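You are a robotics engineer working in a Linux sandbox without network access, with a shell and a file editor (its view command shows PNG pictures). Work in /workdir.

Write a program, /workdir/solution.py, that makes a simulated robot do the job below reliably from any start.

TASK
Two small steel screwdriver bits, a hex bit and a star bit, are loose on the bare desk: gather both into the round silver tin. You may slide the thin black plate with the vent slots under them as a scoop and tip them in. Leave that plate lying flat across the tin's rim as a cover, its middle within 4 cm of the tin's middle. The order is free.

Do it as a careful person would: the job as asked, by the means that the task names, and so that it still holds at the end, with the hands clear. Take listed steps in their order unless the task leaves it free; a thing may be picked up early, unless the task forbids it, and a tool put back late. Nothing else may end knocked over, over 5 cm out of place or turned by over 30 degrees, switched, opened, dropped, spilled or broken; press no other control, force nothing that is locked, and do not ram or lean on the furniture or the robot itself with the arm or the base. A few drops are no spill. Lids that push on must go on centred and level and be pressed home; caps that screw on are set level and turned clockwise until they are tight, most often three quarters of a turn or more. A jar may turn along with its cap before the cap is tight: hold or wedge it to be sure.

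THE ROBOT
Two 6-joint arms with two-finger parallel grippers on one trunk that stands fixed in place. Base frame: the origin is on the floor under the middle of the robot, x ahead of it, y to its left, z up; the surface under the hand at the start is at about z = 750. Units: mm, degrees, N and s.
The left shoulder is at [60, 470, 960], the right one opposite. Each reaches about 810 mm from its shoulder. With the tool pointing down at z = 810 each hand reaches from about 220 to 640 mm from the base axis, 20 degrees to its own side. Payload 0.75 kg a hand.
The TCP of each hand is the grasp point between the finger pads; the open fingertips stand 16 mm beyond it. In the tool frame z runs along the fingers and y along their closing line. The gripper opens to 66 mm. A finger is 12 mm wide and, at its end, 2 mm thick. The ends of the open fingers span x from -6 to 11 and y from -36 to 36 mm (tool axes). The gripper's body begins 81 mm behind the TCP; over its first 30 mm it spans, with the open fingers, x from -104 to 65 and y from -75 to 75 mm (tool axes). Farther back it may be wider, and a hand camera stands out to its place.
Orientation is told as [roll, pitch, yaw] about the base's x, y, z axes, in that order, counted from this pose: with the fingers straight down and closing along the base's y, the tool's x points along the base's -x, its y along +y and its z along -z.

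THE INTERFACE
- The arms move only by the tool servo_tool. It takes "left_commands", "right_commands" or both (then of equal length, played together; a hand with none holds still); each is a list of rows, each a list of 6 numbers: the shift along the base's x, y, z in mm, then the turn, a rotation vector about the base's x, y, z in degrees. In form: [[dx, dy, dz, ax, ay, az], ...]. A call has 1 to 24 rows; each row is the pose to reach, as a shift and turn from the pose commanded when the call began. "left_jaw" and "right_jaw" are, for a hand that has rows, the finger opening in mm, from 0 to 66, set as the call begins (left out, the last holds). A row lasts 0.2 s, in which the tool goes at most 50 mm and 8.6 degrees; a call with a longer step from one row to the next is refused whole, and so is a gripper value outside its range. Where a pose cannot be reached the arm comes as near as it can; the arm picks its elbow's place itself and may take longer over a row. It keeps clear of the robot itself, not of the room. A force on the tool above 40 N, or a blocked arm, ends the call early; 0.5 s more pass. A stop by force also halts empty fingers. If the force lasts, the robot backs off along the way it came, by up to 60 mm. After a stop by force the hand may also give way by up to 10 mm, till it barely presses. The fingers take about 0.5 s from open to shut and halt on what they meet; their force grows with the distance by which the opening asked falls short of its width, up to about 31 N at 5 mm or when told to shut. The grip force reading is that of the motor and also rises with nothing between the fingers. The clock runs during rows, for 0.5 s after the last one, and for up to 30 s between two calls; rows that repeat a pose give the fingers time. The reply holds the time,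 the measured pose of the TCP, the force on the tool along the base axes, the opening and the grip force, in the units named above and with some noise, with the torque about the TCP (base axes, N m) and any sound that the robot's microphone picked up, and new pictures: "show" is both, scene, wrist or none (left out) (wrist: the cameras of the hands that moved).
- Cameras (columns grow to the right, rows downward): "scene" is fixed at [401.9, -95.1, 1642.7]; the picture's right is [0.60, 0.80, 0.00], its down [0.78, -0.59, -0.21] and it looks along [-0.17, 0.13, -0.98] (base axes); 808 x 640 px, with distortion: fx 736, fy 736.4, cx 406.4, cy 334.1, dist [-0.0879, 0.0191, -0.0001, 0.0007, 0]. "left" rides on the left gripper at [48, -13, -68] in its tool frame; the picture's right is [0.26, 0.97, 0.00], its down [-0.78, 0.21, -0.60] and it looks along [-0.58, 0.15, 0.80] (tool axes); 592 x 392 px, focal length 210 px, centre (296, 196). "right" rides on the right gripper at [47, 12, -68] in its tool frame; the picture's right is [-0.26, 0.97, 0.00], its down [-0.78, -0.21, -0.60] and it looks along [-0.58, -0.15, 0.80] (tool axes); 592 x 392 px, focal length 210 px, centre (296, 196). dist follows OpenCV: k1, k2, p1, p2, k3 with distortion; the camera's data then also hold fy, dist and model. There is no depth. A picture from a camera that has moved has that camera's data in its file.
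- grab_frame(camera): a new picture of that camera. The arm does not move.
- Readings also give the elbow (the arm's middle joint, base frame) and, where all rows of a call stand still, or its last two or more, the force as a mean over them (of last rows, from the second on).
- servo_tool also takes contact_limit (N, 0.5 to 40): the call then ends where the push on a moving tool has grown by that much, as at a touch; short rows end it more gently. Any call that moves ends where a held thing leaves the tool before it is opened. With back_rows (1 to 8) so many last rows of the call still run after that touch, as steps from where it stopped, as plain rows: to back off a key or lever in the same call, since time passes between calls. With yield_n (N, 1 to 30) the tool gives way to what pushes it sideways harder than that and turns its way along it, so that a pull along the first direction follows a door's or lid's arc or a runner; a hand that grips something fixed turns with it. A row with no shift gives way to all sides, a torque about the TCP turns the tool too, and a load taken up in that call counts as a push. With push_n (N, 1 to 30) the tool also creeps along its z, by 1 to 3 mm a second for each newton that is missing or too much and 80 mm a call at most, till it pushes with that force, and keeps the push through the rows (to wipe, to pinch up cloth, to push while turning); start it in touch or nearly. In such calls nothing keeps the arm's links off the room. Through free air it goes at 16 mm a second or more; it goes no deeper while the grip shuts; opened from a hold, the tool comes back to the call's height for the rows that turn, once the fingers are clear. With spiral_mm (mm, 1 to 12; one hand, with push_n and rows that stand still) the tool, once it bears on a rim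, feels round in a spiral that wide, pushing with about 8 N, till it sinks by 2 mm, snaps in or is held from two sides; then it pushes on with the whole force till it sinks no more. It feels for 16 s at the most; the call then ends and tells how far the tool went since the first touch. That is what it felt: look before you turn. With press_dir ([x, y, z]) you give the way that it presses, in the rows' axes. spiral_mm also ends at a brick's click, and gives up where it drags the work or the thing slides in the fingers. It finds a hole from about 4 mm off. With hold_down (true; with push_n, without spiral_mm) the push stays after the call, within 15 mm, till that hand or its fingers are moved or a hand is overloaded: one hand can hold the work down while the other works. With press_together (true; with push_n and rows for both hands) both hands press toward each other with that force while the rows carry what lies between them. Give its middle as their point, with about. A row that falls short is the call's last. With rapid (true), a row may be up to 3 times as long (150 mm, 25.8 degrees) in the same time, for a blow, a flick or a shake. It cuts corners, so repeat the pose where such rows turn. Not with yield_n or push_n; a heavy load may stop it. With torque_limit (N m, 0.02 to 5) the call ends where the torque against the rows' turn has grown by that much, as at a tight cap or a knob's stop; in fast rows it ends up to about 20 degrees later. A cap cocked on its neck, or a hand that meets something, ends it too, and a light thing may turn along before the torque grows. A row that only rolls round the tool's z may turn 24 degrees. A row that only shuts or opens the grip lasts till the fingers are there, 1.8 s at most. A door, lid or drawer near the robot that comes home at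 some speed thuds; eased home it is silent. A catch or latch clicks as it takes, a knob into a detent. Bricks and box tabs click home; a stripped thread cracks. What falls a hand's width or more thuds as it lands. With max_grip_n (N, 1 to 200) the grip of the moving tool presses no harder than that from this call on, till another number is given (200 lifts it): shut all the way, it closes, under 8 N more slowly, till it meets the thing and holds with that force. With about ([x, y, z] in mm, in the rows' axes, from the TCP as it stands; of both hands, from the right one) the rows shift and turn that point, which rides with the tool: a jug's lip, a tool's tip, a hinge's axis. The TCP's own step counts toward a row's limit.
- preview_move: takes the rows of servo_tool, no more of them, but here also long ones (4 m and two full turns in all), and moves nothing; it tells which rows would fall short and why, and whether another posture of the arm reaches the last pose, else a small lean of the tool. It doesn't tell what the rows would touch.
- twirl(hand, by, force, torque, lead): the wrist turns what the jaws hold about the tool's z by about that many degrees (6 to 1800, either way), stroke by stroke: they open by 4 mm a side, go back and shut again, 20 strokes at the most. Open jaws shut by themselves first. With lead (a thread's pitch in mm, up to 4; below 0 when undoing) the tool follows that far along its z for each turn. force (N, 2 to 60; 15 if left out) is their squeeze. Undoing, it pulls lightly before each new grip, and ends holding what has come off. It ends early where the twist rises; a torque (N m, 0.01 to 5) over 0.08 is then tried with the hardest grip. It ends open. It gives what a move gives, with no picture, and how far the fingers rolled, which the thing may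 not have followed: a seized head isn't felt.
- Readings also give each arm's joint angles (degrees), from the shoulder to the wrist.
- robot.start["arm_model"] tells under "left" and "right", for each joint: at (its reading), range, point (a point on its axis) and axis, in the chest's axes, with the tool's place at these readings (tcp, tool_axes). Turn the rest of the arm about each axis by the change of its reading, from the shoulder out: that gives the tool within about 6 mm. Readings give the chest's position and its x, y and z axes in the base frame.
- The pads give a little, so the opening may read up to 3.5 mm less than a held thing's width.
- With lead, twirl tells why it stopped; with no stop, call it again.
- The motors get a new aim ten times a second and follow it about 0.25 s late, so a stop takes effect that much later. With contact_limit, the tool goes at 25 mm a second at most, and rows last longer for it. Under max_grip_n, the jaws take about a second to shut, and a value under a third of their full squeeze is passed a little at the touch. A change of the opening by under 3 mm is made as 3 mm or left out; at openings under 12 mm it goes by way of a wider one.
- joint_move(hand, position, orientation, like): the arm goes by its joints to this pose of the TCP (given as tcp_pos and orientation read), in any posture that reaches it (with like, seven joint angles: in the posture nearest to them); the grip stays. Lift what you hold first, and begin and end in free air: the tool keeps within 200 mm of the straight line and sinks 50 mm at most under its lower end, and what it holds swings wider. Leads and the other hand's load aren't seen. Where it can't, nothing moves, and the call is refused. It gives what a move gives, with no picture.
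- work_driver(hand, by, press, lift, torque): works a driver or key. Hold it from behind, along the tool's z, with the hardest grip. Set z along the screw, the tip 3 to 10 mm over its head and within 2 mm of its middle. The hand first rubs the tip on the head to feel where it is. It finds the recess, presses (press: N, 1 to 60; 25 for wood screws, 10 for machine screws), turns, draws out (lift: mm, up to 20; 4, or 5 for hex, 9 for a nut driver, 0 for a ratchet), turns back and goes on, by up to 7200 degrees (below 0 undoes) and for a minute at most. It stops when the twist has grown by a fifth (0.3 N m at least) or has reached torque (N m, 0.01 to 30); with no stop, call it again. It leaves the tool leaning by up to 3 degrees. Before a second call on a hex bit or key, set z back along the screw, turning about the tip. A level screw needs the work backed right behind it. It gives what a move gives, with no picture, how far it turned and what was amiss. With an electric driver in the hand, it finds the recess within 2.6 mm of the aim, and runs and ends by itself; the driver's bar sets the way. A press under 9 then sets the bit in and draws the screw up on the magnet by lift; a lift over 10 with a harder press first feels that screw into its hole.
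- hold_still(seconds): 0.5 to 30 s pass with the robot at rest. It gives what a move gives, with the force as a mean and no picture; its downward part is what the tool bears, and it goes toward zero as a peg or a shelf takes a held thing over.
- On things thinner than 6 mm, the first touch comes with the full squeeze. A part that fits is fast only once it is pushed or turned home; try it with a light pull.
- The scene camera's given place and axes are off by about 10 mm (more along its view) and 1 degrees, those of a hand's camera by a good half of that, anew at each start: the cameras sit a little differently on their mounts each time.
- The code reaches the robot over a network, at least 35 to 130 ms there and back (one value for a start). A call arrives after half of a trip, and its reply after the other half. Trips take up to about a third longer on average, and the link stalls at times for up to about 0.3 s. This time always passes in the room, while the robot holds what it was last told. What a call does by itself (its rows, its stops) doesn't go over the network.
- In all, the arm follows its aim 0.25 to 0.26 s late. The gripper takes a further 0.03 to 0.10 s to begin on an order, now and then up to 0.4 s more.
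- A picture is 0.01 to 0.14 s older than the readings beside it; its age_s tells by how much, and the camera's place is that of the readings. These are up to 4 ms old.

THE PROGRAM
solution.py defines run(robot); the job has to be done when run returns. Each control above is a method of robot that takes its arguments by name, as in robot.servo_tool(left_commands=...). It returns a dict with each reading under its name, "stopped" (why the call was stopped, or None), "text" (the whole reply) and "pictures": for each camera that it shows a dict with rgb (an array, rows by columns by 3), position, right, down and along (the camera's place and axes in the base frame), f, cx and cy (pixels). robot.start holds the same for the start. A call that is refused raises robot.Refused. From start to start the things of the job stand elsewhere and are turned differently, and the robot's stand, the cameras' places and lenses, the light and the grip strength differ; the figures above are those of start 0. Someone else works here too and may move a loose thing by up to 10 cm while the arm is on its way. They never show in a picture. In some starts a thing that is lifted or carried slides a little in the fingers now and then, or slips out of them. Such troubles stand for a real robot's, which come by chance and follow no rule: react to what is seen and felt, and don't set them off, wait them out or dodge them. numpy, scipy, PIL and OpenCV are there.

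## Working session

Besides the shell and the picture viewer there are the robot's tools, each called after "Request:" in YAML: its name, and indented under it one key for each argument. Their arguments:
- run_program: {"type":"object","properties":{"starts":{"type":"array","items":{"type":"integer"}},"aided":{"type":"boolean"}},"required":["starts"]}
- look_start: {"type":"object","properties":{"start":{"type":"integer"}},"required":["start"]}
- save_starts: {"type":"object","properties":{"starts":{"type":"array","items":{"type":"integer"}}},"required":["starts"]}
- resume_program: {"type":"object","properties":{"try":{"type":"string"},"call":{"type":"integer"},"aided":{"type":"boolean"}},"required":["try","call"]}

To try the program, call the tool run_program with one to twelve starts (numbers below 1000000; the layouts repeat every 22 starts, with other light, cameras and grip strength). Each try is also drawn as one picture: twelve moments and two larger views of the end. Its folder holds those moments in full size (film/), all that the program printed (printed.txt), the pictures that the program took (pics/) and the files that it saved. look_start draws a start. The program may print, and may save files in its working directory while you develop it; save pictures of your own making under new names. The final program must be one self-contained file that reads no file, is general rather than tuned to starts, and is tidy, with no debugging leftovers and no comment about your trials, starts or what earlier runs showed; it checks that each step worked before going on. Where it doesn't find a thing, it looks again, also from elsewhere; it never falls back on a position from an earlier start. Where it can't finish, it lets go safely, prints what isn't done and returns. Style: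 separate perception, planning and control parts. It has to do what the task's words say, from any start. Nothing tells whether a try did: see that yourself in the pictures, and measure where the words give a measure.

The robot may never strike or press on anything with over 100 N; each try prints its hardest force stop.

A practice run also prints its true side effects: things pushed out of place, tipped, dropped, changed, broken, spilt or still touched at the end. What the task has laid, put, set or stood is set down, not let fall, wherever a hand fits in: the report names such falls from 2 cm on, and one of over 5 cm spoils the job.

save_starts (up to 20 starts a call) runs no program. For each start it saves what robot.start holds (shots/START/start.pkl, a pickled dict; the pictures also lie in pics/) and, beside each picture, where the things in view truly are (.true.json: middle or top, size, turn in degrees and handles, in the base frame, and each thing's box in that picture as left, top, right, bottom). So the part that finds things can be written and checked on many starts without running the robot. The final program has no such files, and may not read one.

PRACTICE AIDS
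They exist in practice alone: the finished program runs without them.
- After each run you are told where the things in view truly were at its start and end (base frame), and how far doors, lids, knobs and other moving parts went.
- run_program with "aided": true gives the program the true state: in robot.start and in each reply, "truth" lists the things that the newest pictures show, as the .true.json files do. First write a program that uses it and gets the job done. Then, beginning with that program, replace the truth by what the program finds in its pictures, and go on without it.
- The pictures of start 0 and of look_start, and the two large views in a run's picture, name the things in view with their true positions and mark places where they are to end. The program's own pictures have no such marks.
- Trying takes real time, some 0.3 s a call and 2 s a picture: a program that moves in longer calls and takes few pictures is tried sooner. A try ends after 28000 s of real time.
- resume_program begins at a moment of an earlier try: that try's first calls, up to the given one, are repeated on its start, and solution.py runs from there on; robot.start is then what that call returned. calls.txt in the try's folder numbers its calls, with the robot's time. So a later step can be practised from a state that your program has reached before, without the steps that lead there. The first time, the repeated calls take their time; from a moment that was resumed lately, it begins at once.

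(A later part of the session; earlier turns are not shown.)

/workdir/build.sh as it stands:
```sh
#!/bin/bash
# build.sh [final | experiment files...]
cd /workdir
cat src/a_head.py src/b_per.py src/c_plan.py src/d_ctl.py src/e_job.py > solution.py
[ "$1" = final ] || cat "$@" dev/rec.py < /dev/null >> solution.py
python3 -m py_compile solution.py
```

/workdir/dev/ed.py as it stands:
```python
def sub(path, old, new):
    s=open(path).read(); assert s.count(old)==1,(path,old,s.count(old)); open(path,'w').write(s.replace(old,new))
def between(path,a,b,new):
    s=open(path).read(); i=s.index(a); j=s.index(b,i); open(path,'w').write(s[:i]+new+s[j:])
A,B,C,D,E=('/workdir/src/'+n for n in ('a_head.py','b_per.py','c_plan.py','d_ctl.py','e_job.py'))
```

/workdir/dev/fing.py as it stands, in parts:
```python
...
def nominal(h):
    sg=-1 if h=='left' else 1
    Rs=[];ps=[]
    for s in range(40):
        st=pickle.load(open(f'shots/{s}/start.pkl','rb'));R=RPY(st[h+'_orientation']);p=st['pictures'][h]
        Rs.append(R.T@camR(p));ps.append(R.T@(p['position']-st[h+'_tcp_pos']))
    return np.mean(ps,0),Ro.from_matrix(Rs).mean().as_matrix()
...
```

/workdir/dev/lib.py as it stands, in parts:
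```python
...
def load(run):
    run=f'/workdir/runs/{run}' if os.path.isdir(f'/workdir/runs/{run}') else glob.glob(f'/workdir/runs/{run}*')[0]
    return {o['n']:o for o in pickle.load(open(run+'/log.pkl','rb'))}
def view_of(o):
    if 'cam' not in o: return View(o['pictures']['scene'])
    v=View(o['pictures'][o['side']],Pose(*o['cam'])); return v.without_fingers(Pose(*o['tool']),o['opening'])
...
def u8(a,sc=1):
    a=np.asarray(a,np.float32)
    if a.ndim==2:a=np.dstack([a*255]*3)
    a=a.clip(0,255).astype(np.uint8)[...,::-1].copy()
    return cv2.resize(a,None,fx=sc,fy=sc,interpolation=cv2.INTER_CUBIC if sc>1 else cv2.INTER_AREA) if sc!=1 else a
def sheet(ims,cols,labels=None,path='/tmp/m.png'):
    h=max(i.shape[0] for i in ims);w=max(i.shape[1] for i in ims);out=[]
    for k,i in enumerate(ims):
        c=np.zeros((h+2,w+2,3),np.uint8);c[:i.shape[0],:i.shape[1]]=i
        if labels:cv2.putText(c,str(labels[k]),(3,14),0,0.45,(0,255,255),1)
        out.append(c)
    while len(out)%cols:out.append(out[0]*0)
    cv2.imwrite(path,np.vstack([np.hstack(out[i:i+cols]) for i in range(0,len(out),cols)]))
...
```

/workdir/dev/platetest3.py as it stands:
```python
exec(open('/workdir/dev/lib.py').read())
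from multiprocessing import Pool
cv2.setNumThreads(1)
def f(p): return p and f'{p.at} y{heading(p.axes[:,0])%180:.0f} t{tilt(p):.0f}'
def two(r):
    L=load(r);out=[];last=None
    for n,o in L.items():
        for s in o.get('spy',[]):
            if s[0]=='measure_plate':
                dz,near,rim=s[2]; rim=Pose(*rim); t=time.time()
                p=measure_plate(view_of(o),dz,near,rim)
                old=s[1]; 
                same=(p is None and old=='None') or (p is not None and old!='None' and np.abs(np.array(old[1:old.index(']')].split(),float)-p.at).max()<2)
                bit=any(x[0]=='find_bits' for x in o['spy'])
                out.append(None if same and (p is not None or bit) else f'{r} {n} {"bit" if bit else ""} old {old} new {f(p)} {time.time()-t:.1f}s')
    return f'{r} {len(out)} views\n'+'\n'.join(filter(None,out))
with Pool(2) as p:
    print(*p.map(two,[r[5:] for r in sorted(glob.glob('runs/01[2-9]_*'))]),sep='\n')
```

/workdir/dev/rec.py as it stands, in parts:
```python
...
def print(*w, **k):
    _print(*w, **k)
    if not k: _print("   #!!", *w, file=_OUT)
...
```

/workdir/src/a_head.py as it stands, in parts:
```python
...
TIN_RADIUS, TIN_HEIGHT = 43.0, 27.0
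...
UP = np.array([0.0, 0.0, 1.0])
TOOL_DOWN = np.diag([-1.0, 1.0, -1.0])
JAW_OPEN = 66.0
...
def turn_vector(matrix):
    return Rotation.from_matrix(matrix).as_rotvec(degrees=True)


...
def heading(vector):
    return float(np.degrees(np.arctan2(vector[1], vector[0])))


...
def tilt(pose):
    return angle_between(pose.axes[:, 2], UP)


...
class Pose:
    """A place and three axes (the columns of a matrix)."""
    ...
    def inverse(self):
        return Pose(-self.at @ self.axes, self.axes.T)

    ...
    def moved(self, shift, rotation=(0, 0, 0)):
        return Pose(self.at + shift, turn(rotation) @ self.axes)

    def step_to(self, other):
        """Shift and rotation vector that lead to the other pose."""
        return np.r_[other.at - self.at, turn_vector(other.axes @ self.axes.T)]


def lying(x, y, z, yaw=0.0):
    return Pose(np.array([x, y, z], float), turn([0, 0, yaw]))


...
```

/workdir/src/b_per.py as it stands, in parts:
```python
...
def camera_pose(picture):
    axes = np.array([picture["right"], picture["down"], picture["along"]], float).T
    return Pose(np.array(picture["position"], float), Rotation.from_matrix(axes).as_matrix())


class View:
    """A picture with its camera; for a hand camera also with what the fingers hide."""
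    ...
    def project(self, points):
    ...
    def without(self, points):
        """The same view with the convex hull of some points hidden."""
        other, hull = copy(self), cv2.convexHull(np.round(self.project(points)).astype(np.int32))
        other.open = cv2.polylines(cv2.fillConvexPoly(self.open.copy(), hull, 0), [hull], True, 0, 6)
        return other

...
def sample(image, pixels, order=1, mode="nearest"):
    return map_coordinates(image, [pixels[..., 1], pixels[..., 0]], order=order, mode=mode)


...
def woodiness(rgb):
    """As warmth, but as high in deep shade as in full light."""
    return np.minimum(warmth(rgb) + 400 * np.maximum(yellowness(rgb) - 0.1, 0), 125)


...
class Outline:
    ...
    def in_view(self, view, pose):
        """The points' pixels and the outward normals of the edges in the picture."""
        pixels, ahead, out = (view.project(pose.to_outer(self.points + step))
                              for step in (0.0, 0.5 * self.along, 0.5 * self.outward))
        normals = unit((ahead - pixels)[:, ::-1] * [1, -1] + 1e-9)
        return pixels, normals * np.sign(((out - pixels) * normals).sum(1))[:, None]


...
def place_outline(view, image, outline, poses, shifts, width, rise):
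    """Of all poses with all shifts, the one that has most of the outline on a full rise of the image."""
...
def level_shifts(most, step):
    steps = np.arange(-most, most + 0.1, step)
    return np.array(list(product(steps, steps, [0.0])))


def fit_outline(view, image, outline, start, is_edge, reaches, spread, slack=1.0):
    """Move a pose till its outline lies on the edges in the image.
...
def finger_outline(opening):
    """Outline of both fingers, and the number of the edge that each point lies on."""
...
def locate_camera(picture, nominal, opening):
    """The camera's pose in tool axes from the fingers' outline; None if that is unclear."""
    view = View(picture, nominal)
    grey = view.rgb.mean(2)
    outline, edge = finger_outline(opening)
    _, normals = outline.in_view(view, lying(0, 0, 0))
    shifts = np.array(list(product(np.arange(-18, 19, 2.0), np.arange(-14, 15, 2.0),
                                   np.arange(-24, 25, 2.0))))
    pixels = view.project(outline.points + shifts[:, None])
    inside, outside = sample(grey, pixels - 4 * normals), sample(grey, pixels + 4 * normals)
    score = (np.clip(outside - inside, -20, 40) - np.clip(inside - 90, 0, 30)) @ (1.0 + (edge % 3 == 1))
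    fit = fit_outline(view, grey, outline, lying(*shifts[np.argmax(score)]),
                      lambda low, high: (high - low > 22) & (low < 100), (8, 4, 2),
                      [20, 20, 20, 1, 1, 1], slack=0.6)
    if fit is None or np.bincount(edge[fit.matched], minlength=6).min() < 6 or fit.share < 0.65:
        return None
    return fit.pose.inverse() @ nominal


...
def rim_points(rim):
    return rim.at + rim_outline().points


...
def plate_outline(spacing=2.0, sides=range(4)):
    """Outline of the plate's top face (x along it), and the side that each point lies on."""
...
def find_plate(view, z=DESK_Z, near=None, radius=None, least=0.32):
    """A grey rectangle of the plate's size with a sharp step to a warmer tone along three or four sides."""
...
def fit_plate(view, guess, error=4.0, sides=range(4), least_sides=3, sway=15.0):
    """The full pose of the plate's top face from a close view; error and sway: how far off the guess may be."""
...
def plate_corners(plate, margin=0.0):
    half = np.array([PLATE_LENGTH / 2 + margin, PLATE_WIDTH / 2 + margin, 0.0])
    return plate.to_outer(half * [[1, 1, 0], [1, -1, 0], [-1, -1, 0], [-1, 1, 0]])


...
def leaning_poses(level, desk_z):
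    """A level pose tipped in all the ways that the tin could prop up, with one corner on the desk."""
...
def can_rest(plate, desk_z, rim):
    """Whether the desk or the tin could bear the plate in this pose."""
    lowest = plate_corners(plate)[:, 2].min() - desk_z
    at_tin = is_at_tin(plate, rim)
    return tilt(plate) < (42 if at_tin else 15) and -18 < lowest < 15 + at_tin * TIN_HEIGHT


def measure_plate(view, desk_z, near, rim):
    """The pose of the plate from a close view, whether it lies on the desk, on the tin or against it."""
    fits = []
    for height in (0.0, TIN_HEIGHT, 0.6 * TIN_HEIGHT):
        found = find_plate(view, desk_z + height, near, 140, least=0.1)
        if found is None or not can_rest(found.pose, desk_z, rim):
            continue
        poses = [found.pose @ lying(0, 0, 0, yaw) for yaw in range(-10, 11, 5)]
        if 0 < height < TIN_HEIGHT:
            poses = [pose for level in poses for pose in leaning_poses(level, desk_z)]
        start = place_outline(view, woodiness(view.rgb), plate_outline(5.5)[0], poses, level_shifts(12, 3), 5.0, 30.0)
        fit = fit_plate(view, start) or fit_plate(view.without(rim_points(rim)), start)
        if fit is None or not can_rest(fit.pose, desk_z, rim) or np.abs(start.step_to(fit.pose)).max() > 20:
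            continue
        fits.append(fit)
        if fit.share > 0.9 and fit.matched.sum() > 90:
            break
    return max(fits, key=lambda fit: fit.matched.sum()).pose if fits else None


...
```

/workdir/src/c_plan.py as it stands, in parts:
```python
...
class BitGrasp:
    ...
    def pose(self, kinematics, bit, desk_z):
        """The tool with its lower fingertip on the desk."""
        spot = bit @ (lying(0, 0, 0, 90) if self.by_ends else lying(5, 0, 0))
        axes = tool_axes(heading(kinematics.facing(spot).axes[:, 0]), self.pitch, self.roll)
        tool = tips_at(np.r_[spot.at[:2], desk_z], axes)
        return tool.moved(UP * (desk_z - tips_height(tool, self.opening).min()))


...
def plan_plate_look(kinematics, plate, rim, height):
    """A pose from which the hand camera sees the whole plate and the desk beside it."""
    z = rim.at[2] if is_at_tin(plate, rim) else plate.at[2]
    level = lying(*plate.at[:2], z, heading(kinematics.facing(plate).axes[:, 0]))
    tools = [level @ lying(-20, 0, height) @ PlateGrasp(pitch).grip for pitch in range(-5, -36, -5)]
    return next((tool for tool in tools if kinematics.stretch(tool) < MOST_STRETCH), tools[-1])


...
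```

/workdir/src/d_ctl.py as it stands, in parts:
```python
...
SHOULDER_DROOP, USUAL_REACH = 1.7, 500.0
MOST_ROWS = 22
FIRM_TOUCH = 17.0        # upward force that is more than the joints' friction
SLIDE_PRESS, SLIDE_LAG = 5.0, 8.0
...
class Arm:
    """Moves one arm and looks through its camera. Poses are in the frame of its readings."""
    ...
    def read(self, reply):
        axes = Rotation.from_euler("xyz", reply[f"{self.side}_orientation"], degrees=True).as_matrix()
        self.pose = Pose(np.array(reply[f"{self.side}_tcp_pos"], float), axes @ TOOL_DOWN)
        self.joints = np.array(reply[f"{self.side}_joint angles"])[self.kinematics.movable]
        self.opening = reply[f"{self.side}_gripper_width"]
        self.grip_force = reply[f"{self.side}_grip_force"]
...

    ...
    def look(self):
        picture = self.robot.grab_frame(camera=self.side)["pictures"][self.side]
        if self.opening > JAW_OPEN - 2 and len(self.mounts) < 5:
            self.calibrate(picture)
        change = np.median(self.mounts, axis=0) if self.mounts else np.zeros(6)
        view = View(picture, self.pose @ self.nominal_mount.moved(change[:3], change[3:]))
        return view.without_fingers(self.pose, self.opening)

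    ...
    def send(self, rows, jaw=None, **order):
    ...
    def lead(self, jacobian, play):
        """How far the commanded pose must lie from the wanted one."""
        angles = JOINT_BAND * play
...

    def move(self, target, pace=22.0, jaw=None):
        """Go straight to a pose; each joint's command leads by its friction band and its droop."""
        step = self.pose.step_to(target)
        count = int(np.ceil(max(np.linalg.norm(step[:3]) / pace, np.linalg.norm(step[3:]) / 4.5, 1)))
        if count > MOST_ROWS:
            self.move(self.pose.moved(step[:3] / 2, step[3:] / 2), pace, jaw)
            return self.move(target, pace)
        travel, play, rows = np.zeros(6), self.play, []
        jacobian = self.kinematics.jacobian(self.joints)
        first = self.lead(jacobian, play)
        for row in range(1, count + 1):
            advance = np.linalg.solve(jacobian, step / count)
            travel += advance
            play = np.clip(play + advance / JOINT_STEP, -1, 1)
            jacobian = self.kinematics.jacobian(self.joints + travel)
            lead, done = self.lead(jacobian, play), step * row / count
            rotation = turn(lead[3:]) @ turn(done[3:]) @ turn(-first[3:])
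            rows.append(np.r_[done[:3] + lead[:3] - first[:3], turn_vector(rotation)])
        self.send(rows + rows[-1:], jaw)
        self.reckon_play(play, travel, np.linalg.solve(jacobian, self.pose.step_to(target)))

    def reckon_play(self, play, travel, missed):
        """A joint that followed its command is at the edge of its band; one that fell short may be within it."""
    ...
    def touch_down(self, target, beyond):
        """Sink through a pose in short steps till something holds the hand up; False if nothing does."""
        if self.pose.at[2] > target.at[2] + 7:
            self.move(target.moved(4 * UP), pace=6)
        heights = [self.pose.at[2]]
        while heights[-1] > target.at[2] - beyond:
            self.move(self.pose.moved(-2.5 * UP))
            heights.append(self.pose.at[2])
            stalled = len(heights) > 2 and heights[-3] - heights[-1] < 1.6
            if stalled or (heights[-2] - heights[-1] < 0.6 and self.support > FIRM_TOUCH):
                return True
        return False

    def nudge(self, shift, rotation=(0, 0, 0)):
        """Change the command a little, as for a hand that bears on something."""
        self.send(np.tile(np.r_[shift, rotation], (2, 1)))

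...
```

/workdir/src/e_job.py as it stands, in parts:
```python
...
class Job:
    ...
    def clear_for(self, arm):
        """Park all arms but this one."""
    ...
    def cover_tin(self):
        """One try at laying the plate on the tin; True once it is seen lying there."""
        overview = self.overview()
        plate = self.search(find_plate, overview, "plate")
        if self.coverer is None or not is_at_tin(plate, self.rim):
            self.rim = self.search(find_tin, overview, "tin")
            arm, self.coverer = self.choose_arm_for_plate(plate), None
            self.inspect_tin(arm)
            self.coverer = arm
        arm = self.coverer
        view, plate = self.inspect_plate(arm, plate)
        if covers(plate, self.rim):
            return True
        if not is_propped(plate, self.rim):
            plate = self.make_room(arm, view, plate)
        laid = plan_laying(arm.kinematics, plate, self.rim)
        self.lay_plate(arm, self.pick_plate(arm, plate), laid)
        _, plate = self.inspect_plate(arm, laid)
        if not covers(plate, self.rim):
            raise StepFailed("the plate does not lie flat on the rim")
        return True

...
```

```bash
cd /workdir && ./tr.sh 021_start65 4 20 full | cut -c1-200;  ./tr.sh 021_start65 24 37 full | cut -c1-160; ./tr.sh 021_start60 36 52 full | cut -c1-200; cat > /tmp/a.py <<'E'
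exec(open('/workdir/dev/lib.py').read())
L=load('021_start65')
ns=(6,10,12,31,48,60)
sheet([u8(view_of(L[n]).rgb) for n in ns],2,ns)
E
python3 /tmp/a.py
```

```text
 4 l p[415.4 41 852.3] o[-4.7 4.3 1] Fz-2.2 w65.9 e [1 2 1.3]
 5 l p[414.5 38.9 822.1] o[-4.9 4.1 0.8] Fz6.3 w65.9 e [0.1 -0.1 1.1]
 6 picture left # find_bits [[418 44.4 752] y1 s0.47] # find_tin [403.5 -17.1 777] y0 s0.37 # fit_rim None # fit_rim None # find_plate [346 128.4 751.5]] y95 s0.26 # find_plate [346 118.4 767.7]] y91 
 7 l p[424.9 45.7 788.8] o[-4.7 4.3 0.6] Fz2.5 w12.6 e [-3 -0.2 -1.2]
 8 l p[430 45.3 788.8] o[-5.4 3.7 1] Fz1.2 w12.6 e [2.1 -0.6 -1.2]
 9 l p[428.4 46.2 790.4] o[-4.9 4 0.9] Fz-7.7 w12.6 e [0.5 0.3 0.4]
 10 picture left # find_bits [[419 45 752] y1 s0.43]
 11 l p[428.2 46.4 777.9] o[-4.9 3.9 0.9] Fz5.1 w12.6 e [-0.7 -0.2 0.9]
 12 picture left # find_bits [[420.3 45.5 752] y180 s0.31]
 13 l p[429.5 46.4 772.1] o[-5.2 3.9 0.3] Fz6.0 w12.6 e [-0.6 -0.5 2.1]
 14 l p[430.3 45.5 772.2] o[-5.4 3.7 0.3] Fz7.8 w12.8 e [0.8 -0.9 2.6]
 15 l p[431.3 44.5 772] o[-5.6 3.4 0.3] Fz9.0 w12.8 e [1 -1 2.3]
 16 l p[432.3 45 771.3] o[-5.7 3.4 0.2] Fz9.7 w0.0 g26 
 #!! Trying again: the fingers missed the bit.
 17 l p[432.1 45.5 768.7] o[-5.6 3.5 0.2] Fz9.6 w15.0 
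 18 l p[431.5 46.5 831.8] o[-5 4.1 0] Fz-9.4 w15.0 e [-0.6 1 -4.4]
 19 l p[432.9 45.1 838.1] o[-5.7 3.4 0.4] Fz-2.8 w15.0 e [0.8 -0.4 1.9]
 20 l p[229 389.9 1018] o[-0.4 0.1 -0.2] Fz4.7 w65.8 e [-1 -0.1 -2]

 24 picture left # find_bits [[423.2 35.6 752] y0 s0.48] # find_tin [404.7 -20.9 777] y0 s0.40 # fit_rim None # fit_rim None # find_plate [347.2 127.6 751.5]] y
 25 l p[431.3 38.4 790.6] o[-9.7 4.1 0.1] Fz4.2 w16.2 e [-1.8 0.1 -0]
 26 picture left # find_bits [[424.5 36 752] y1 s0.45]
 27 l p[433.7 40.1 775.8] o[-9.6 4.2 0.8] Fz4.9 w16.2 e [-0.6 1.2 -1.8]
 28 l p[436 37.3 778.6] o[-10.4 4 1] Fz-6.3 w16.2 e [1.7 -1.6 1]
 29 l p[436.5 37.5 778.8] o[-10.2 3.5 0.8] Fz-7.6 w16.2 e [2.2 -1.4 1.2]
 30 l p[433.5 39.4 777.5] o[-9.9 4.1 0.9] Fz-6.5 w16.2 e [-0.8 0.5 -0.1]
 31 picture left # find_bits [[426 36.7 752] y1 s0.28]
 32 l p[435 38.3 773.3] o[-10.3 3.8 1.1] Fz5.7 w16.2 e [-0.8 -1.3 2.7]
 33 l p[435.4 38 773.1] o[-10.4 3.8 1.2] Fz9.8 w16.2 e [0.4 -0.3 2.3]
 34 l p[436.2 37.1 773.2] o[-10.7 3.6 1.2] Fz10.4 w16.2 e [0.8 -0.9 2.6]
 35 l p[436.6 37.5 772.1] o[-10.7 3.7 1.2] Fz8.9 w0.0 g25 
 #!! Trying again: the fingers missed the bit.
 36 l p[436.4 37.8 770] o[-10.6 3.8 1.3] Fz6.7 w15.0 
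 37 l p[435.2 39.6 832.2] o[-10.1 4.2 1.5] Fz-8.8 w15.0 e [-1.2 1.8 -4.4]

 36 picture right # find_bits [[496.8 -145.5 752] y4 s0.36]
 37 r p[508.5 -144.8 770] o[0 3.6 4.3] Fz4.0 w19.8 e [1.9 -0 0.5]
 38 r p[510 -144.1 769.8] o[0.2 3.1 4.4] Fz4.9 w19.8 e [1.5 0.7 2.3]
 39 r p[510.6 -143.4 768.8] o[0.4 2.9 4.3] Fz5.8 w19.8 e [0.6 0.7 1.5]
 40 r p[510.4 -143.4 768.3] o[0.4 2.9 4.3] Fz6.3 w0.0 g26 
 #!! Trying again: the fingers missed the bit.
 41 r p[510.3 -143.5 766.6] o[0.2 2.8 4.3] Fz5.2 w15.0 
 42 r p[506.8 -144.9 831.3] o[-0.3 3.8 4.4] Fz-7.6 w15.0 e [-3.5 -1.4 -4.4]
 43 r p[510.7 -142.8 835.4] o[0.2 2.8 4.3] Fz-6.6 w15.0 e [0.4 0.7 -0.3]
 44 r p[229.9 -391.3 1020] o[0 0.1 0.2] Fz3.4 w66.0 e [0.1 -1.3 0]
 45 picture scene # find_tin [450 -34 777] y0 s0.98 # find_bits [[504.3 -155.2 752] y3 s0.35] # plan_bit_grasps [] # plan_bit_grasps [G(e0 p4 r0 o20.0 c2.8)] # plan_bit_grasps [G(e0 p4 r0 o20.0 c2.8)]
 46 r p[513.7 -154.4 852.6] o[0.4 3.9 2.4] Fz-0.1 w66.0 e [-0.4 0.3 2.1]
 47 r p[515 -154.5 821.3] o[-0.2 3.8 3.4] Fz4.8 w66.0 e [0.9 0.2 0.8]
 48 picture right # find_bits [[499.5 -151.5 752] y7 s0.42] # find_tin None # fit_rim None # find_plate None # find_plate None # find_plate None # measure_plate None # plan_bit_grasps [G(e0 p4 r0 o20.
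 49 r p[509.5 -149.3 790] o[-0.1 3.9 7.1] Fz5.4 w15.6 e [0.1 0.9 0.5]
 50 picture right # find_bits [[499.9 -150.2 752] y7 s0.42]
 51 r p[509.7 -148.9 775.9] o[-0.1 4 6.9] Fz4.6 w15.6 e [-0 0.1 -0.6]
 52 picture right # find_bits [[500.2 -149.7 752] y7 s0.39]
```

View /tmp/m.png

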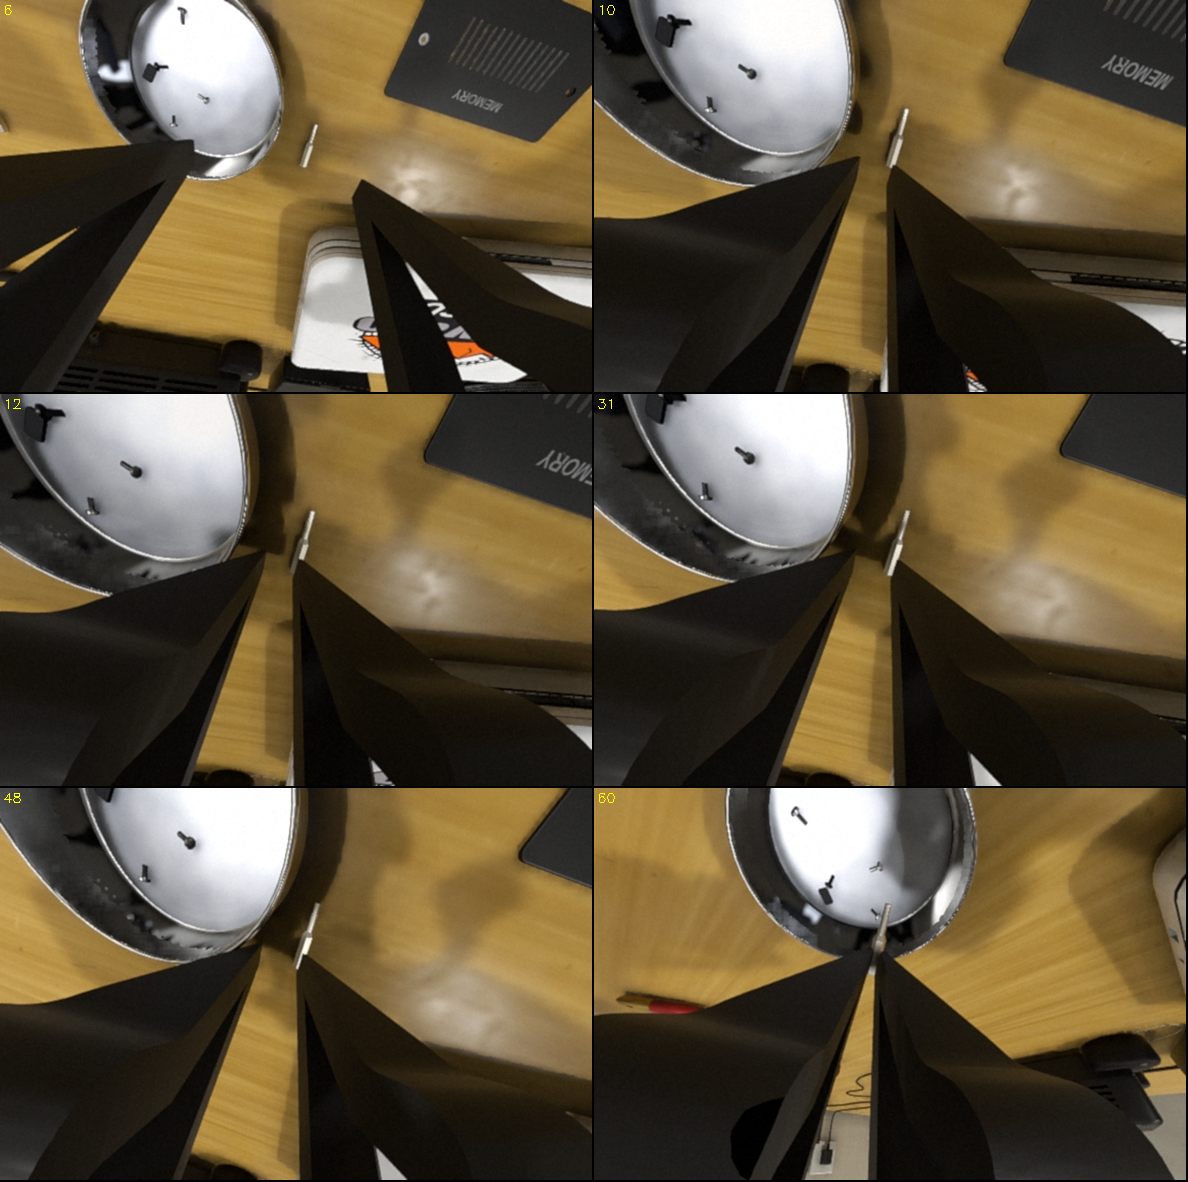

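```bash
cd /workdir && cat > /tmp/a.py <<'E'
exec(open('/workdir/dev/lib.py').read())
for r in sorted(glob.glob('runs/021_*')):
    L=load(r[5:]);print(r[9:],*[ (s[0],''.join(str(o['mounts']) for o in L.values() if o.get('side')==s)) for s in('left','right')])
ims=[];lab=[]
for r,s,ns in (('021_start65','left',(0,6,24,43,78)),('021_start60','right',None)):
    L=load(r)
    class R: start=L[0]
    a=Arm(R,s)
    ns=ns or [0]+[n for n,o in L.items() if o.get('side')==s and o['opening']>64][:4]
    for n in ns:
        p=L[n]['pictures'][s];m=locate_camera(p,a.nominal_mount,L[n].get('opening',66))
        print(r,n,None if m is None else a.nominal_mount.step_to(m))
E
python3 /tmp/a.py
```

```text
start56 ('l', '111123444555555555555555555') ('r', '000011234')
start57 ('l', '1111233455555') ('r', '22223')
start58 ('l', '11112333455555') ('r', '11112')
start59 ('l', '00000122223445') ('r', '11112')
start60 ('l', '2222344555555') ('r', '11111112')
start61 ('l', '0000111123445') ('r', '22223')
start62 ('l', '2222334555555555555') ('r', '11112')
start63 ('l', '22223333455555') ('r', '11112')
start64 ('l', '') ('r', '111122222344555555')
start65 ('l', '0000000000011122333334455555555555555555') ('r', '222234')
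start66 ('l', '2222344555555555') ('r', '222223')
start67 ('l', '0000012234555') ('r', '11112')
021_start65 0 None
021_start65 6 None
021_start65 24 None
021_start65 43 None
021_start65 78 None
021_start60 0 [ 0.9  3.3  3.2 -0.5 -0.5  0.2]
021_start60 32 None
021_start60 48 None
021_start60 70 [ 0.6  3.5  2.7 -0.4 -0.2  0.2]
```

```bash
cd /workdir && ./tr.sh 021_start60 30 36 full | cut -c1-200; ./tr.sh 021_start60 52 60 full | cut -c1-200; cat > /tmp/a.py <<'E'
exec(open('/workdir/dev/lib.py').read())
from multiprocessing import Pool
cv2.setNumThreads(1)
def one(r):
    L=load(r);out=[]
    for s in ('left','right'):
        st=L[0];axes = Rotation.from_euler("xyz", st[f"{s}_orientation"], degrees=True).as_matrix()
        nom=Pose(np.array(st[f"{s}_tcp_pos"], float), axes @ TOOL_DOWN).inverse()@camera_pose(st['pictures'][s])
        pics=[(0,st['pictures'][s],st[f'{s}_gripper_width'])]+[(n,o['pictures'][s],o['opening']) for n,o in L.items() if o.get('side')==s][:9]
        out.append((r,s,(nom.at,nom.axes),[(n,dict(p,rgb=np.asarray(p['rgb'],np.uint8)),w) for n,p,w in pics]))
    return out
runs=[r[5:] for r in sorted(glob.glob('runs/01[78]_*')+glob.glob('runs/021_*')) if os.path.exists(r+'/log.pkl')]
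D=[x for r in runs for x in one(r)]
pickle.dump(D,open('/tmp/cal.pkl','wb'));print(len(D),sum(len(d[3]) for d in D))
E
python3 /tmp/a.py; nproc
```

```text
 30 r p[512.1 -152.3 852] o[-0.1 3.5 0.6] Fz-1.1 w66.0 e [1.5 -1.3 1.5]
 31 r p[511.2 -151.1 821.1] o[0.2 4 0.9] Fz5.8 w66.0 e [0.6 -0.1 0.6]
 32 picture right # find_bits [[495.8 -147.4 752] y4 s0.42] # find_tin None # fit_rim [438.2 -31.5 772.4] y0 n[-0.1 0.6] 24/24 # find_plate [549.8 -237.4 751.5]] y125 s0.10 # find_plate [539.8 -233.4 
 33 r p[504.8 -147.5 788.9] o[-0.4 4.3 4.6] Fz6.1 w19.8 e [-0.8 -0.8 -0.6]
 34 picture right # find_bits [[496.3 -145.9 752] y4 s0.42]
 35 r p[505.2 -144.5 776.2] o[0.3 4.3 4.3] Fz2.9 w19.8 e [-0.9 0.6 -0.3]
 36 picture right # find_bits [[496.8 -145.5 752] y4 s0.36]

 52 picture right # find_bits [[500.2 -149.7 752] y7 s0.39]
 53 r p[509 -148.6 767.9] o[0 4.3 6.9] Fz4.8 w15.6 e [-1.1 -0.1 -1.6]
 54 r p[509.7 -148.2 766.9] o[0.1 4 6.9] Fz4.9 w15.6 e [0.7 0.4 1.5]
 55 r p[509.9 -147.9 764.9] o[0.1 4 6.9] Fz6.3 w15.8 e [0.2 0.3 0.5]
 56 r p[510 -147.8 764.9] o[0.2 4 6.9] Fz10.5 w16.1 e [0.1 0.1 2.5]
 57 r p[510.1 -147.8 764.8] o[0.2 4 6.9] Fz12.6 w16.3 g2 e [0.1 0 2.4]
 58 r p[511.6 -149.5 764.8] o[0.2 4 6.8] Fz9.6 w2.9 g33 
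 59 r p[510.6 -148.8 800.7] o[0.1 4.3 6.5] Fz-7.2 w2.9 g33 e [-1 0.7 -7.1]
 60 r p[510.9 -149.5 806.2] o[0 4.1 6.9] Fz-8.3 w2.9 g33 e [-0.7 0 -1.6]
56 448
2
```

```bash
cd /workdir && cat > /tmp/a.py <<'E'
import re,glob,numpy as np
seqs=[]
for d in sorted(glob.glob('runs/01[7-9]_*')+glob.glob('runs/02*')):
    import pickle
    try: L=pickle.load(open(d+'/log.pkl','rb'))
    except Exception as e: continue
    cur=[];prev={}
    for o in L:
        if o['kind']!='servo_tool': 
            continue
        h='left' if 'left_commands' in o['args'] else 'right'
        z=o[h+'_tcp_pos'][2];e=o.get('err')
        if e is not None and h in prev and abs((z-e[2])-(prev[h]-2.5))<0.02:
            cur.append((round(prev[h]-z,1),o[h+'_wrist_force'][2]));n=o['n']
        else:
            if cur: seqs.append((d[5:],n,cur))
            cur=[]
        prev[h]=z
print(len(seqs))
for d,n,c in seqs:
    dr=np.array([x[0] for x in c])
    odd=dr[-1]>=0.5 or any(dr[i]<0.8 and dr[i+1]>0.6 for i in range(len(dr)-1)) or c[-1][1]<9.5
    if odd: print(d,n,' '.join(f'{a}/{b}' for a,b in c))
E
python3 /tmp/a.py
```

```text
141
017_start40 45 2.9/4.9 1.2/7.5 0.0/9.1
017_start40 88 1.6/5.6 0.7/4.7 0.5/8.3
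017_start41 124 2.5/7.6 2.2/8.4 2.7/7.8
017_start41 141 1.6/4.3 2.6/7.1 0.4/7.4 -0.2/9.1
017_start42 159 6.3/3.2 3.2/5.2 0.5/5.7 0.5/7.7
017_start43 40 1.7/3.9 1.4/7.3 0.0/9.2
017_start44 91 0.1/4.8 4.1/3.9 0.7/6.9 0.1/8.7
017_start54 103 1.5/5.9 1.6/6.0 -0.4/8.8
018_start46 96 3.2/5.6 0.2/6.6 0.3/9.0
018_start47 88 2.4/5.4 3.8/4.3 0.6/5.6 0.6/7.8
018_start50 81 0.0/2.1 0.0/9.3
018_start50 119 3.0/5.0 1.1/6.4 0.2/7.6
018_start51 95 2.7/5.3 3.2/4.4 1.1/6.6 0.3/9.4
018_start52 87 3.8/4.8
018_start52 95 3.2/6.0 2.4/6.3 0.0/7.9 0.2/8.2
020_start1 66 0.8/5.2 0.1/9.2
020_start1 121 2.9/5.8 0.4/6.7 0.7/8.3
020_start4 201 0.1/4.3 1.4/6.0
020_start55 71 0.3/4.8 1.4/9.6 0.1/11.8
020_start55 124 2.5/4.9 1.8/6.0 0.8/7.0 -0.1/9.2
021_start56 49 0.6/4.6 3.1/6.0 1.4/8.9 0.0/12.3
021_start57 40 1.5/4.1 -0.1/7.9
021_start57 89 0.0/7.5 0.1/8.6
021_start58 14 1.3/6.7 0.1/8.6
021_start58 42 -0.4/4.8 1.3/7.7
021_start59 93 2.2/5.4 1.1/6.0 0.1/8.9
021_start60 14 1.7/3.6 0.2/5.5 0.1/9.3
021_start60 39 0.2/4.9 1.0/5.8
021_start60 109 1.0/3.6 1.4/3.4 1.9/5.9 0.9/5.5 0.1/8.5
021_start61 91 3.2/4.1 3.2/4.0 0.5/6.3 0.5/9.2
021_start62 44 2.9/3.7 1.1/4.9 0.3/6.7
021_start63 93 2.4/5.5 1.2/6.9 0.1/7.1
021_start65 15 -0.1/7.8 0.2/9.0
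021_start65 228 3.3/4.9 0.1/6.1 -0.2/8.7
021_start66 93 -0.5/4.5 2.7/5.9 2.4/5.6 1.8/7.2 0.1/14.8 0.0/20.4
021_start66 108 1.9/3.9 1.5/5.8 0.2/6.9 0.1/8.7
021_start67 93 2.2/4.4 1.2/5.0 0.2/6.7
```

```bash
cd /workdir && cat > /tmp/a.py <<'E'
exec(open('/workdir/dev/lib.py').read())
from multiprocessing import Pool
cv2.setNumThreads(1)
def loc(picture, nominal, opening):
    view = View(picture, nominal)
    grey = view.rgb.mean(2)
    outline, edge = finger_outline(opening)
    _, normals = outline.in_view(view, lying(0, 0, 0))
    shifts = np.array(list(product(np.arange(-18, 19, 2.0), np.arange(-14, 15, 2.0), np.arange(-24, 25, 2.0))))
    pixels = view.project(outline.points + shifts[:, None])
    inside, outside = sample(grey, pixels - 4 * normals), sample(grey, pixels + 4 * normals)
    score = (np.clip(outside - inside, -20, 40) - np.clip(inside - 90, 0, 30)) @ (1.0 + (edge % 3 == 1))
    fit = fit_outline(view, grey, outline, lying(*shifts[np.argmax(score)]), lambda low, high: (high - low > 22) & (low < 100), (8, 4, 2), [20, 20, 20, 1, 1, 1], slack=0.6)
    if fit is None: return None
    return nominal.step_to(fit.pose.inverse() @ nominal),np.bincount(edge[fit.matched], minlength=6),fit.share
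def one(d):
    r,s,nom,pics=d
    return r,s,[(n,w,loc(p,Pose(*nom),w)) for n,p,w in pics]
with Pool(2) as p: R=p.map(one,pickle.load(open('/tmp/cal.pkl','rb')))
pickle.dump(R,open('/tmp/calres.pkl','wb'))
E
time python3 /tmp/a.py; cat > /tmp/b.py <<'E'
import pickle,numpy as np
np.set_printoptions(precision=1,suppress=True,linewidth=200)
R=pickle.load(open('/tmp/calres.pkl','rb'));rows=[]
for r,s,l in R:
    good=[f[0] for n,w,f in l if f and w>64 and f[1].min()>=6 and f[2]>=0.65]
    if not good: print('no ref',r,s,[(n,round(w),f and (f[0][:3].round(1).tolist(),f[1].tolist())) for n,w,f in l][:6]); continue
    ref=np.median(good,0)
    for n,w,f in l:
        if f: rows.append((w,f[1].min(),np.sort(f[1])[1],f[2],*np.abs(f[0]-ref)[:3],np.abs(ref[:3]).max(),n))
a=np.array(rows)
def rep(name,m): 
    e=a[m][:,4:7]; print(name,m.sum(),'median',np.median(e,0),'p95',np.percentile(e,95,axis=0),'max',e.max(0))
op=a[:,0]>64;old=(a[:,1]>=6)&(a[:,3]>=0.65)
print('nominal error',np.percentile(a[:,7],[50,90,100]))
rep('open old',op&old)
for sh in (0.8,0.7,0.6,0.5): 
    rep(f'open rest share>{sh} 2nd>=6',op&~old&(a[:,3]>sh)&(a[:,2]>=6))
rep('open rest all',op&~old)
rep('narrow old',~op&old&(a[:,0]>8));rep('narrow .7',~op&(a[:,3]>0.7)&(a[:,2]>=6)&(a[:,0]>8))
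E
python3 /tmp/b.py
```

```text
no ref 021_start65 left [(0, 66, ([-1.8, 5.8, 6.8], [20, 10, 9, 9, 7, 5])), (6, 66, ([-2.0, 7.4, 10.7], [9, 3, 23, 20, 10, 19])), (10, 13, ([-2.1, 7.3, 10.3], [18, 10, 24, 20, 10, 22])), (12, 13, ([-1.8, 7.6, 9.9], [13, 9, 24, 20, 10, 22])), (24, 66, ([-1.9, 7.7, 10.3], [11, 0, 22, 20, 10, 21])), (26, 16, ([-1.6, 7.9, 9.8], [16, 10, 24, 20, 9, 24]))]
nominal error [ 5.7 10.3 12.8]
open old 175 median [0.  0.1 0.1] p95 [0.2 0.3 0.4] max [0.6 0.5 1.2]
open rest share>0.8 2nd>=6 23 median [0.1 0.1 0.3] p95 [0.3 0.2 0.7] max [0.3 0.6 1.3]
open rest share>0.7 2nd>=6 61 median [0.1 0.1 0.2] p95 [0.4 0.8 0.7] max [0.5 1.1 2.8]
open rest share>0.6 2nd>=6 71 median [0.1 0.1 0.2] p95 [0.4 0.9 0.8] max [ 4.7 10.3  5.6]
open rest share>0.5 2nd>=6 71 median [0.1 0.1 0.2] p95 [0.4 0.9 0.8] max [ 4.7 10.3  5.6]
open rest all 90 median [0.1 0.2 0.3] p95 [1.9 7.6 8.9] max [17.8 11.9 22.1]
narrow old 110 median [0.2 1.3 0.4] p95 [0.7 2.4 1.4] max [4.2 3.3 2.6]
narrow .7 116 median [0.2 1.3 0.4] p95 [0.7 2.4 1.4] max [1.3 3.3 2. ]
real	0m37.619s
user	1m10.521s
sys	0m3.401s
```

```bash
cd /workdir && cp -r src src_ctx6 && cat > /tmp/e.py <<'E'
exec(open('/workdir/dev/ed.py').read())
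sub(B,'''    if fit is None or np.bincount(edge[fit.matched], minlength=6).min() < 6 or fit.share < 0.65:
''','''    if fit is None or (np.bincount(edge[fit.matched]) >= 6).sum() < 5 or fit.share < 0.7:
''')
sub(D,'''        if self.opening > JAW_OPEN - 2 and len(self.mounts) < 5:
''','''        if self.load is None and len(self.mounts) < (5 if self.opening > JAW_OPEN - 2 else 1):
''')
between(D,'''        heights = [self.pose.at[2]]
''','''    def nudge(''','''        drops = []
        while self.pose.at[2] > target.at[2] - beyond:
            before = self.pose.at[2]
            self.move(self.pose.moved(-2.5 * UP))
            drops.append(before - self.pose.at[2])
            stalled = len(drops) > 2 and drops[-2] < 1.0      # friction alone may hold up the first steps
            if drops[-1] < 0.7 and (stalled or self.support > FIRM_TOUCH):
                return True
        return False

''')
sub(D,'MOST_ROWS = 22\n','MOST_ROWS, LONGEST_ROW = 21, 45.0\n')
sub(D,'''        travel, play, rows = np.zeros(6), self.play, []
''','''        travel, play, rows = np.zeros(6), self.play, [np.zeros(6)]
''')
sub(D,'''            rows.append(np.r_[done[:3] + lead[:3] - first[:3], turn_vector(rotation)])
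        self.send(rows + rows[-1:], jaw)
''','''            rows.append(np.r_[done[:3] + lead[:3] - first[:3], turn_vector(rotation)])
            if np.linalg.norm(rows[-1][:3] - rows[-2][:3]) > LONGEST_ROW:
                rows.insert(-1, (rows[-1] + rows[-2]) / 2)
        self.send(rows[1:] + rows[-1:], jaw)
''')
sub(E,'''        arm = self.coverer
''','''        arm = self.clear_for(self.coverer)
''')
sub(C,'''level @ lying(-20, 0, height) @''','''level @ lying(-0.4 * height, 0, height) @''')
sub(B,'''        poses = [found.pose @ lying(0, 0, 0, yaw) for yaw in range(-10, 11, 5)]
''','''        slips = (-24, 0, 24) if height else (0,)      # an end that is over the tin is hard to place
        poses = [found.pose @ lying(slip, 0, 0, yaw) for slip in slips for yaw in range(-10, 11, 5)]
''')
E
python3 /tmp/e.py; sed -i 's/runs\/01\[2-9\]_\*/runs\/0[12]*/; s/r\[5:\] for r in sorted(glob.glob(\x27runs\/0\[12\]\*\x27))/r[5:] for r in sorted(glob.glob("runs\/01[2-8]_*")+glob.glob("runs\/02*")) if os.path.exists(r+"\/log.pkl")/' dev/platetest3.py; tail -2 dev/platetest3.py; time python3 dev/platetest3.py | grep -v "views$" | grep . | cut -c1-170
```

```text
with Pool(2) as p:
    print(*p.map(two,[r[5:] for r in sorted(glob.glob("runs/01[2-8]_*")+glob.glob("runs/02*")) if os.path.exists(r+"/log.pkl")]),sep='\n')
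013_start3 36  old None new None 1.1s
013_start3 41  old None new None 1.1s
013_start3 46  old None new None 1.2s
013_start3 51  old None new None 1.1s
013_start3 56  old None new None 1.1s
013_start3 61  old None new None 1.0s
013_start3 66  old None new None 1.1s
013_start3 71  old None new None 1.0s
013_start3 76  old None new None 1.1s
013_start3 81  old None new None 1.0s
013_start3 86  old None new None 1.1s
014_start12 50  old None new [385.2  18.9 779.8] y105 t2 1.7s
014_start12 55  old None new [385.1  19.1 779.4] y105 t2 1.5s
014_start12 60  old None new [385.3  19.1 779.5] y105 t2 1.7s
014_start12 65  old None new [385.3  19.  779.5] y105 t2 1.7s
014_start12 70  old None new [385.5  19.1 779.7] y105 t2 2.2s
014_start12 75  old None new [385.4  19.1 779.4] y105 t2 2.0s
014_start12 80  old None new [385.2  19.1 779.5] y105 t2 1.7s
014_start12 85  old None new [385.   19.2 779.9] y105 t2 1.8s
014_start12 90  old None new [384.7  18.8 780.5] y105 t1 1.9s
014_start12 95  old None new [385.3  19.1 779.8] y105 t2 1.8s
014_start12 100  old None new [385.   18.9 780.1] y105 t1 1.8s
014_start3 35  old None new None 1.8s
014_start3 42  old None new None 1.9s
014_start3 49  old None new None 1.7s
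014_start3 56  old None new None 1.8s
014_start3 63  old None new None 1.7s
014_start3 72  old None new None 1.7s
014_start3 80  old None new None 2.1s
014_start3 87  old None new None 2.7s
014_start3 96  old None new None 1.9s
014_start3 104  old None new None 1.7s
014_start3 112  old None new None 1.8s
015_start10 12  old [347.4 119.2 752.7] y92 n[0.8 3.5] new [347.1 121.7 756.7] y92 t3 0.4s
015_start12 276  old [402.   19.6 747.6] y109 n[-3.8 -0. ] new [386.7  20.2 782.1] y108 t3 1.8s
015_start12 278  old [387.7  20.3 789.6] y108 n[10.6  5.2] new [386.9  19.  783.1] y108 t3 1.8s
015_start3 115  old [340.6  53.3 768.8] y94 n[-2. 17.] new [340.5  53.9 771.1] y95 t17 0.4s
016_start10 10  old [346.9 118.1 752.5] y92 n[0.1 2.3] new [347.2 121.1 756.3] y92 t3 0.4s
016_start12 123  old [400.   20.4 779.6] y86 n[0.7 0.6] new [399.7  21.  782. ] y86 t2 1.7s
016_start3 38  old [345.1  50.2 754.2] y85 n[ 1.9 15.6] new [344.   52.9 771.6] y85 t17 0.7s
021_start56 99  old None new None 1.5s
021_start56 105  old None new [386.5   8.9 785.8] y108 t11 1.4s
021_start56 111  old None new None 1.5s
021_start56 117  old None new [387.6   9.3 781.6] y108 t3 1.5s
021_start56 123  old None new None 1.5s
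021_start56 129  old None new None 1.5s
021_start56 135  old None new None 1.6s
021_start56 141  old None new None 1.5s
021_start56 147  old None new [387.5   8.9 781.9] y108 t0 1.4s
021_start56 153  old None new [389.2   9.3 787.6] y108 t19 1.4s
021_start56 155  old None new None 1.5s
real	2m52.983s
user	5m31.314s
sys	0m1.621s
```

```bash
cd /workdir && cat > /tmp/a.py <<'E'
exec(open('/workdir/dev/lib.py').read())
L=load('021_start56');ims=[]
for n in (99,155):
    o=L[n];v=view_of(o)
    a=[a for name,r,a in o['spy'] if name=='measure_plate'][0];dz,near,rim=a[0],a[1],Pose(*a[2])
    found=find_plate(v,dz+27,near,140,least=0.1)
    poses = [found.pose @ lying(slip, 0, 0, yaw) for slip in (-24,0,24) for yaw in range(-10, 11, 5)]
    start = place_outline(v, woodiness(v.rgb), plate_outline(5.5)[0], poses, level_shifts(12, 3), 5.0, 30.0)
    print(start.at,heading(start.axes[:,0]))
    for g in (start,lying(387,9,782,108)):
      for vv in (v,v.without(rim_points(rim))):
        outline, side = plate_outline()
        f=fit_plate(vv,g,least_sides=1)
        print('  ',f and (f.pose.at,tilt(f.pose),np.bincount(side[f.matched],minlength=4),np.bincount(side[f.seen],minlength=4)))
    im=u8(v.rgb,2);g=lying(387,9,782,108)
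    cv2.polylines(im,[np.round(2*v.project(plate_corners(g))).astype(np.int32)],True,(0,255,0),1)
    cv2.polylines(im,[np.round(2*v.project(plate_corners(start))).astype(np.int32)],True,(0,0,255),1)
    ims+= [im[:420,350:800],u8(woodiness(v.rgb)/130,2)[:420,350:800]]
sheet(ims,2)
E
python3 /tmp/a.py
```

```text
[394. -10. 781.] 105.00000000000001
   None
   None
   (array([386.7,   8.7, 783.7]), 8.174577671886105, array([29, 35,  8,  1]), array([44, 46,  8, 23]))
   (array([387.4,   8.9, 782. ]), 0.47136069747748616, array([17, 21,  8,  0]), array([19, 21,  8,  0]))
[392. -12. 781.] 105.00000000000001
   None
   None
   (array([386.3,   8.8, 781.9]), 0.981115725960587, array([35, 41, 19,  0]), array([46, 46, 19, 23]))
   (array([385.8,   8.7, 784.7]), 6.198675604816352, array([19, 20, 19,  0]), array([22, 20, 19,  0]))
```

View /tmp/m.png

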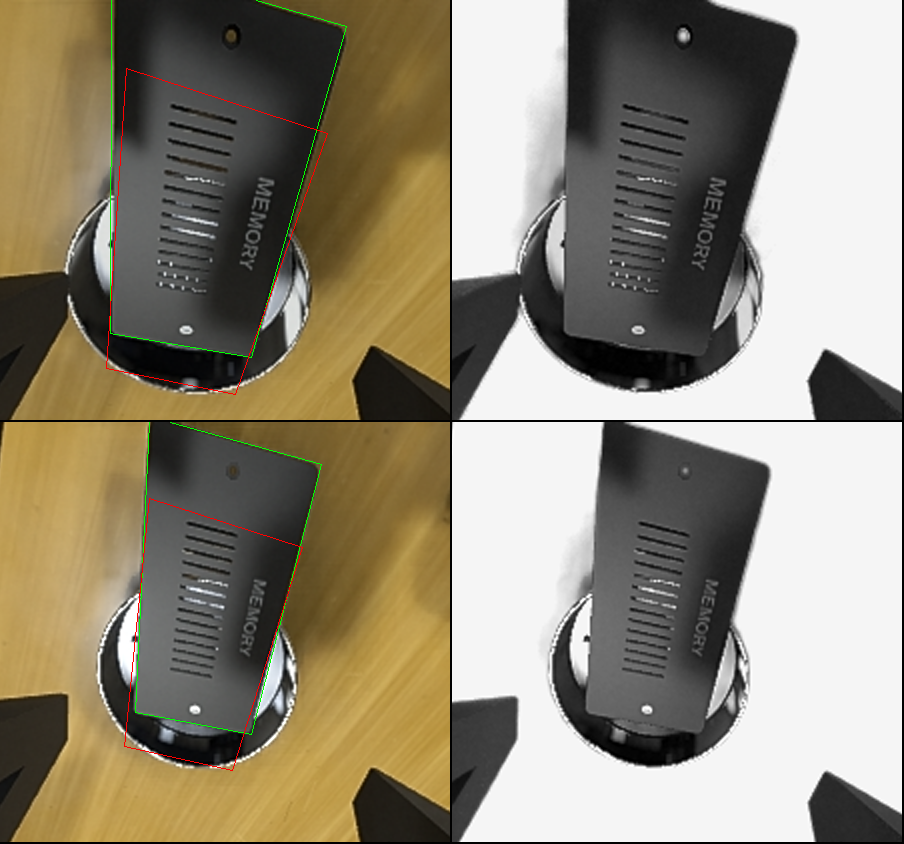

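```bash
cd /workdir && cat > /tmp/e.py <<'E'
exec(open('/workdir/dev/ed.py').read())
between(B,'def measure_plate(','# ---- What stands in','''def guess_plate(view, desk_z, near, rim):
    """Rough poses of the plate as lying on the desk, on the tin and against it."""
    image, outline = woodiness(view.rgb), plate_outline(5.5)[0]
    for height in (0.0, TIN_HEIGHT, 0.6 * TIN_HEIGHT):
        found = find_plate(view, desk_z + height, near, 140, least=0.1)
        if found is None or not can_rest(found.pose, desk_z, rim):
            continue
        for slip in (0, -24, 24) if height else (0,):      # the rim may be taken for an end of the plate
            poses = [found.pose @ lying(slip, 0, 0, yaw) for yaw in range(-10, 11, 5)]
            if 0 < height < TIN_HEIGHT:
                poses = [pose for level in poses for pose in leaning_poses(level, desk_z)]
            yield place_outline(view, image, outline, poses, level_shifts(12, 3), 5.0, 30.0)


def measure_plate(view, desk_z, near, rim):
    """The pose of the plate from a close view, whether it lies on the desk, on the tin or against it."""
    fits = []
    for guess in guess_plate(view, desk_z, near, rim):
        fit = fit_plate(view, guess) or fit_plate(view.without(rim_points(rim)), guess)
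        if fit is None or not can_rest(fit.pose, desk_z, rim) or np.abs(guess.step_to(fit.pose)).max() > 20:
            continue
        fits.append(fit)
        if fit.share > 0.9 and fit.matched.sum() > 90:
            break
    return max(fits, key=lambda fit: fit.matched.sum()).pose if fits else None


''')
E
python3 /tmp/e.py; time python3 dev/platetest3.py | grep -v "views$" | grep . | grep -v "01[34]_start3 .*new None\|014_start12" | cut -c1-170
```

```text
015_start10 12  old [347.4 119.2 752.7] y92 n[0.8 3.5] new [347.1 121.7 756.7] y92 t3 0.3s
015_start12 276  old [402.   19.6 747.6] y109 n[-3.8 -0. ] new [386.7  20.2 782.1] y108 t3 1.8s
015_start12 278  old [387.7  20.3 789.6] y108 n[10.6  5.2] new [386.9  19.  783.1] y108 t3 1.8s
015_start3 115  old [340.6  53.3 768.8] y94 n[-2. 17.] new [340.5  53.9 771.1] y95 t17 0.3s
016_start10 10  old [346.9 118.1 752.5] y92 n[0.1 2.3] new [347.2 121.1 756.3] y92 t3 0.3s
016_start12 123  old [400.   20.4 779.6] y86 n[0.7 0.6] new [399.7  21.  782. ] y86 t2 1.8s
016_start3 38  old [345.1  50.2 754.2] y85 n[ 1.9 15.6] new [344.   52.9 771.6] y85 t17 0.6s
021_start56 99  old None new None 1.8s
021_start56 105  old None new [386.5   8.9 785.8] y108 t11 2.0s
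021_start56 111  old None new None 1.9s
021_start56 117  old None new [387.6   9.3 781.6] y108 t3 1.8s
021_start56 123  old None new None 1.8s
021_start56 129  old None new None 1.8s
021_start56 135  old None new None 1.9s
021_start56 141  old None new [387.7   9.  781.6] y108 t2 1.8s
021_start56 147  old None new [387.5   8.9 781.9] y108 t0 1.8s
021_start56 153  old None new [389.2   9.3 787.6] y108 t19 1.7s
021_start56 155  old None new [386.5   8.8 781.7] y107 t2 1.8s
real	2m52.036s
user	5m38.616s
sys	0m1.656s
```

```bash
cd /workdir && ./build.sh
```

```text
(no output)
```

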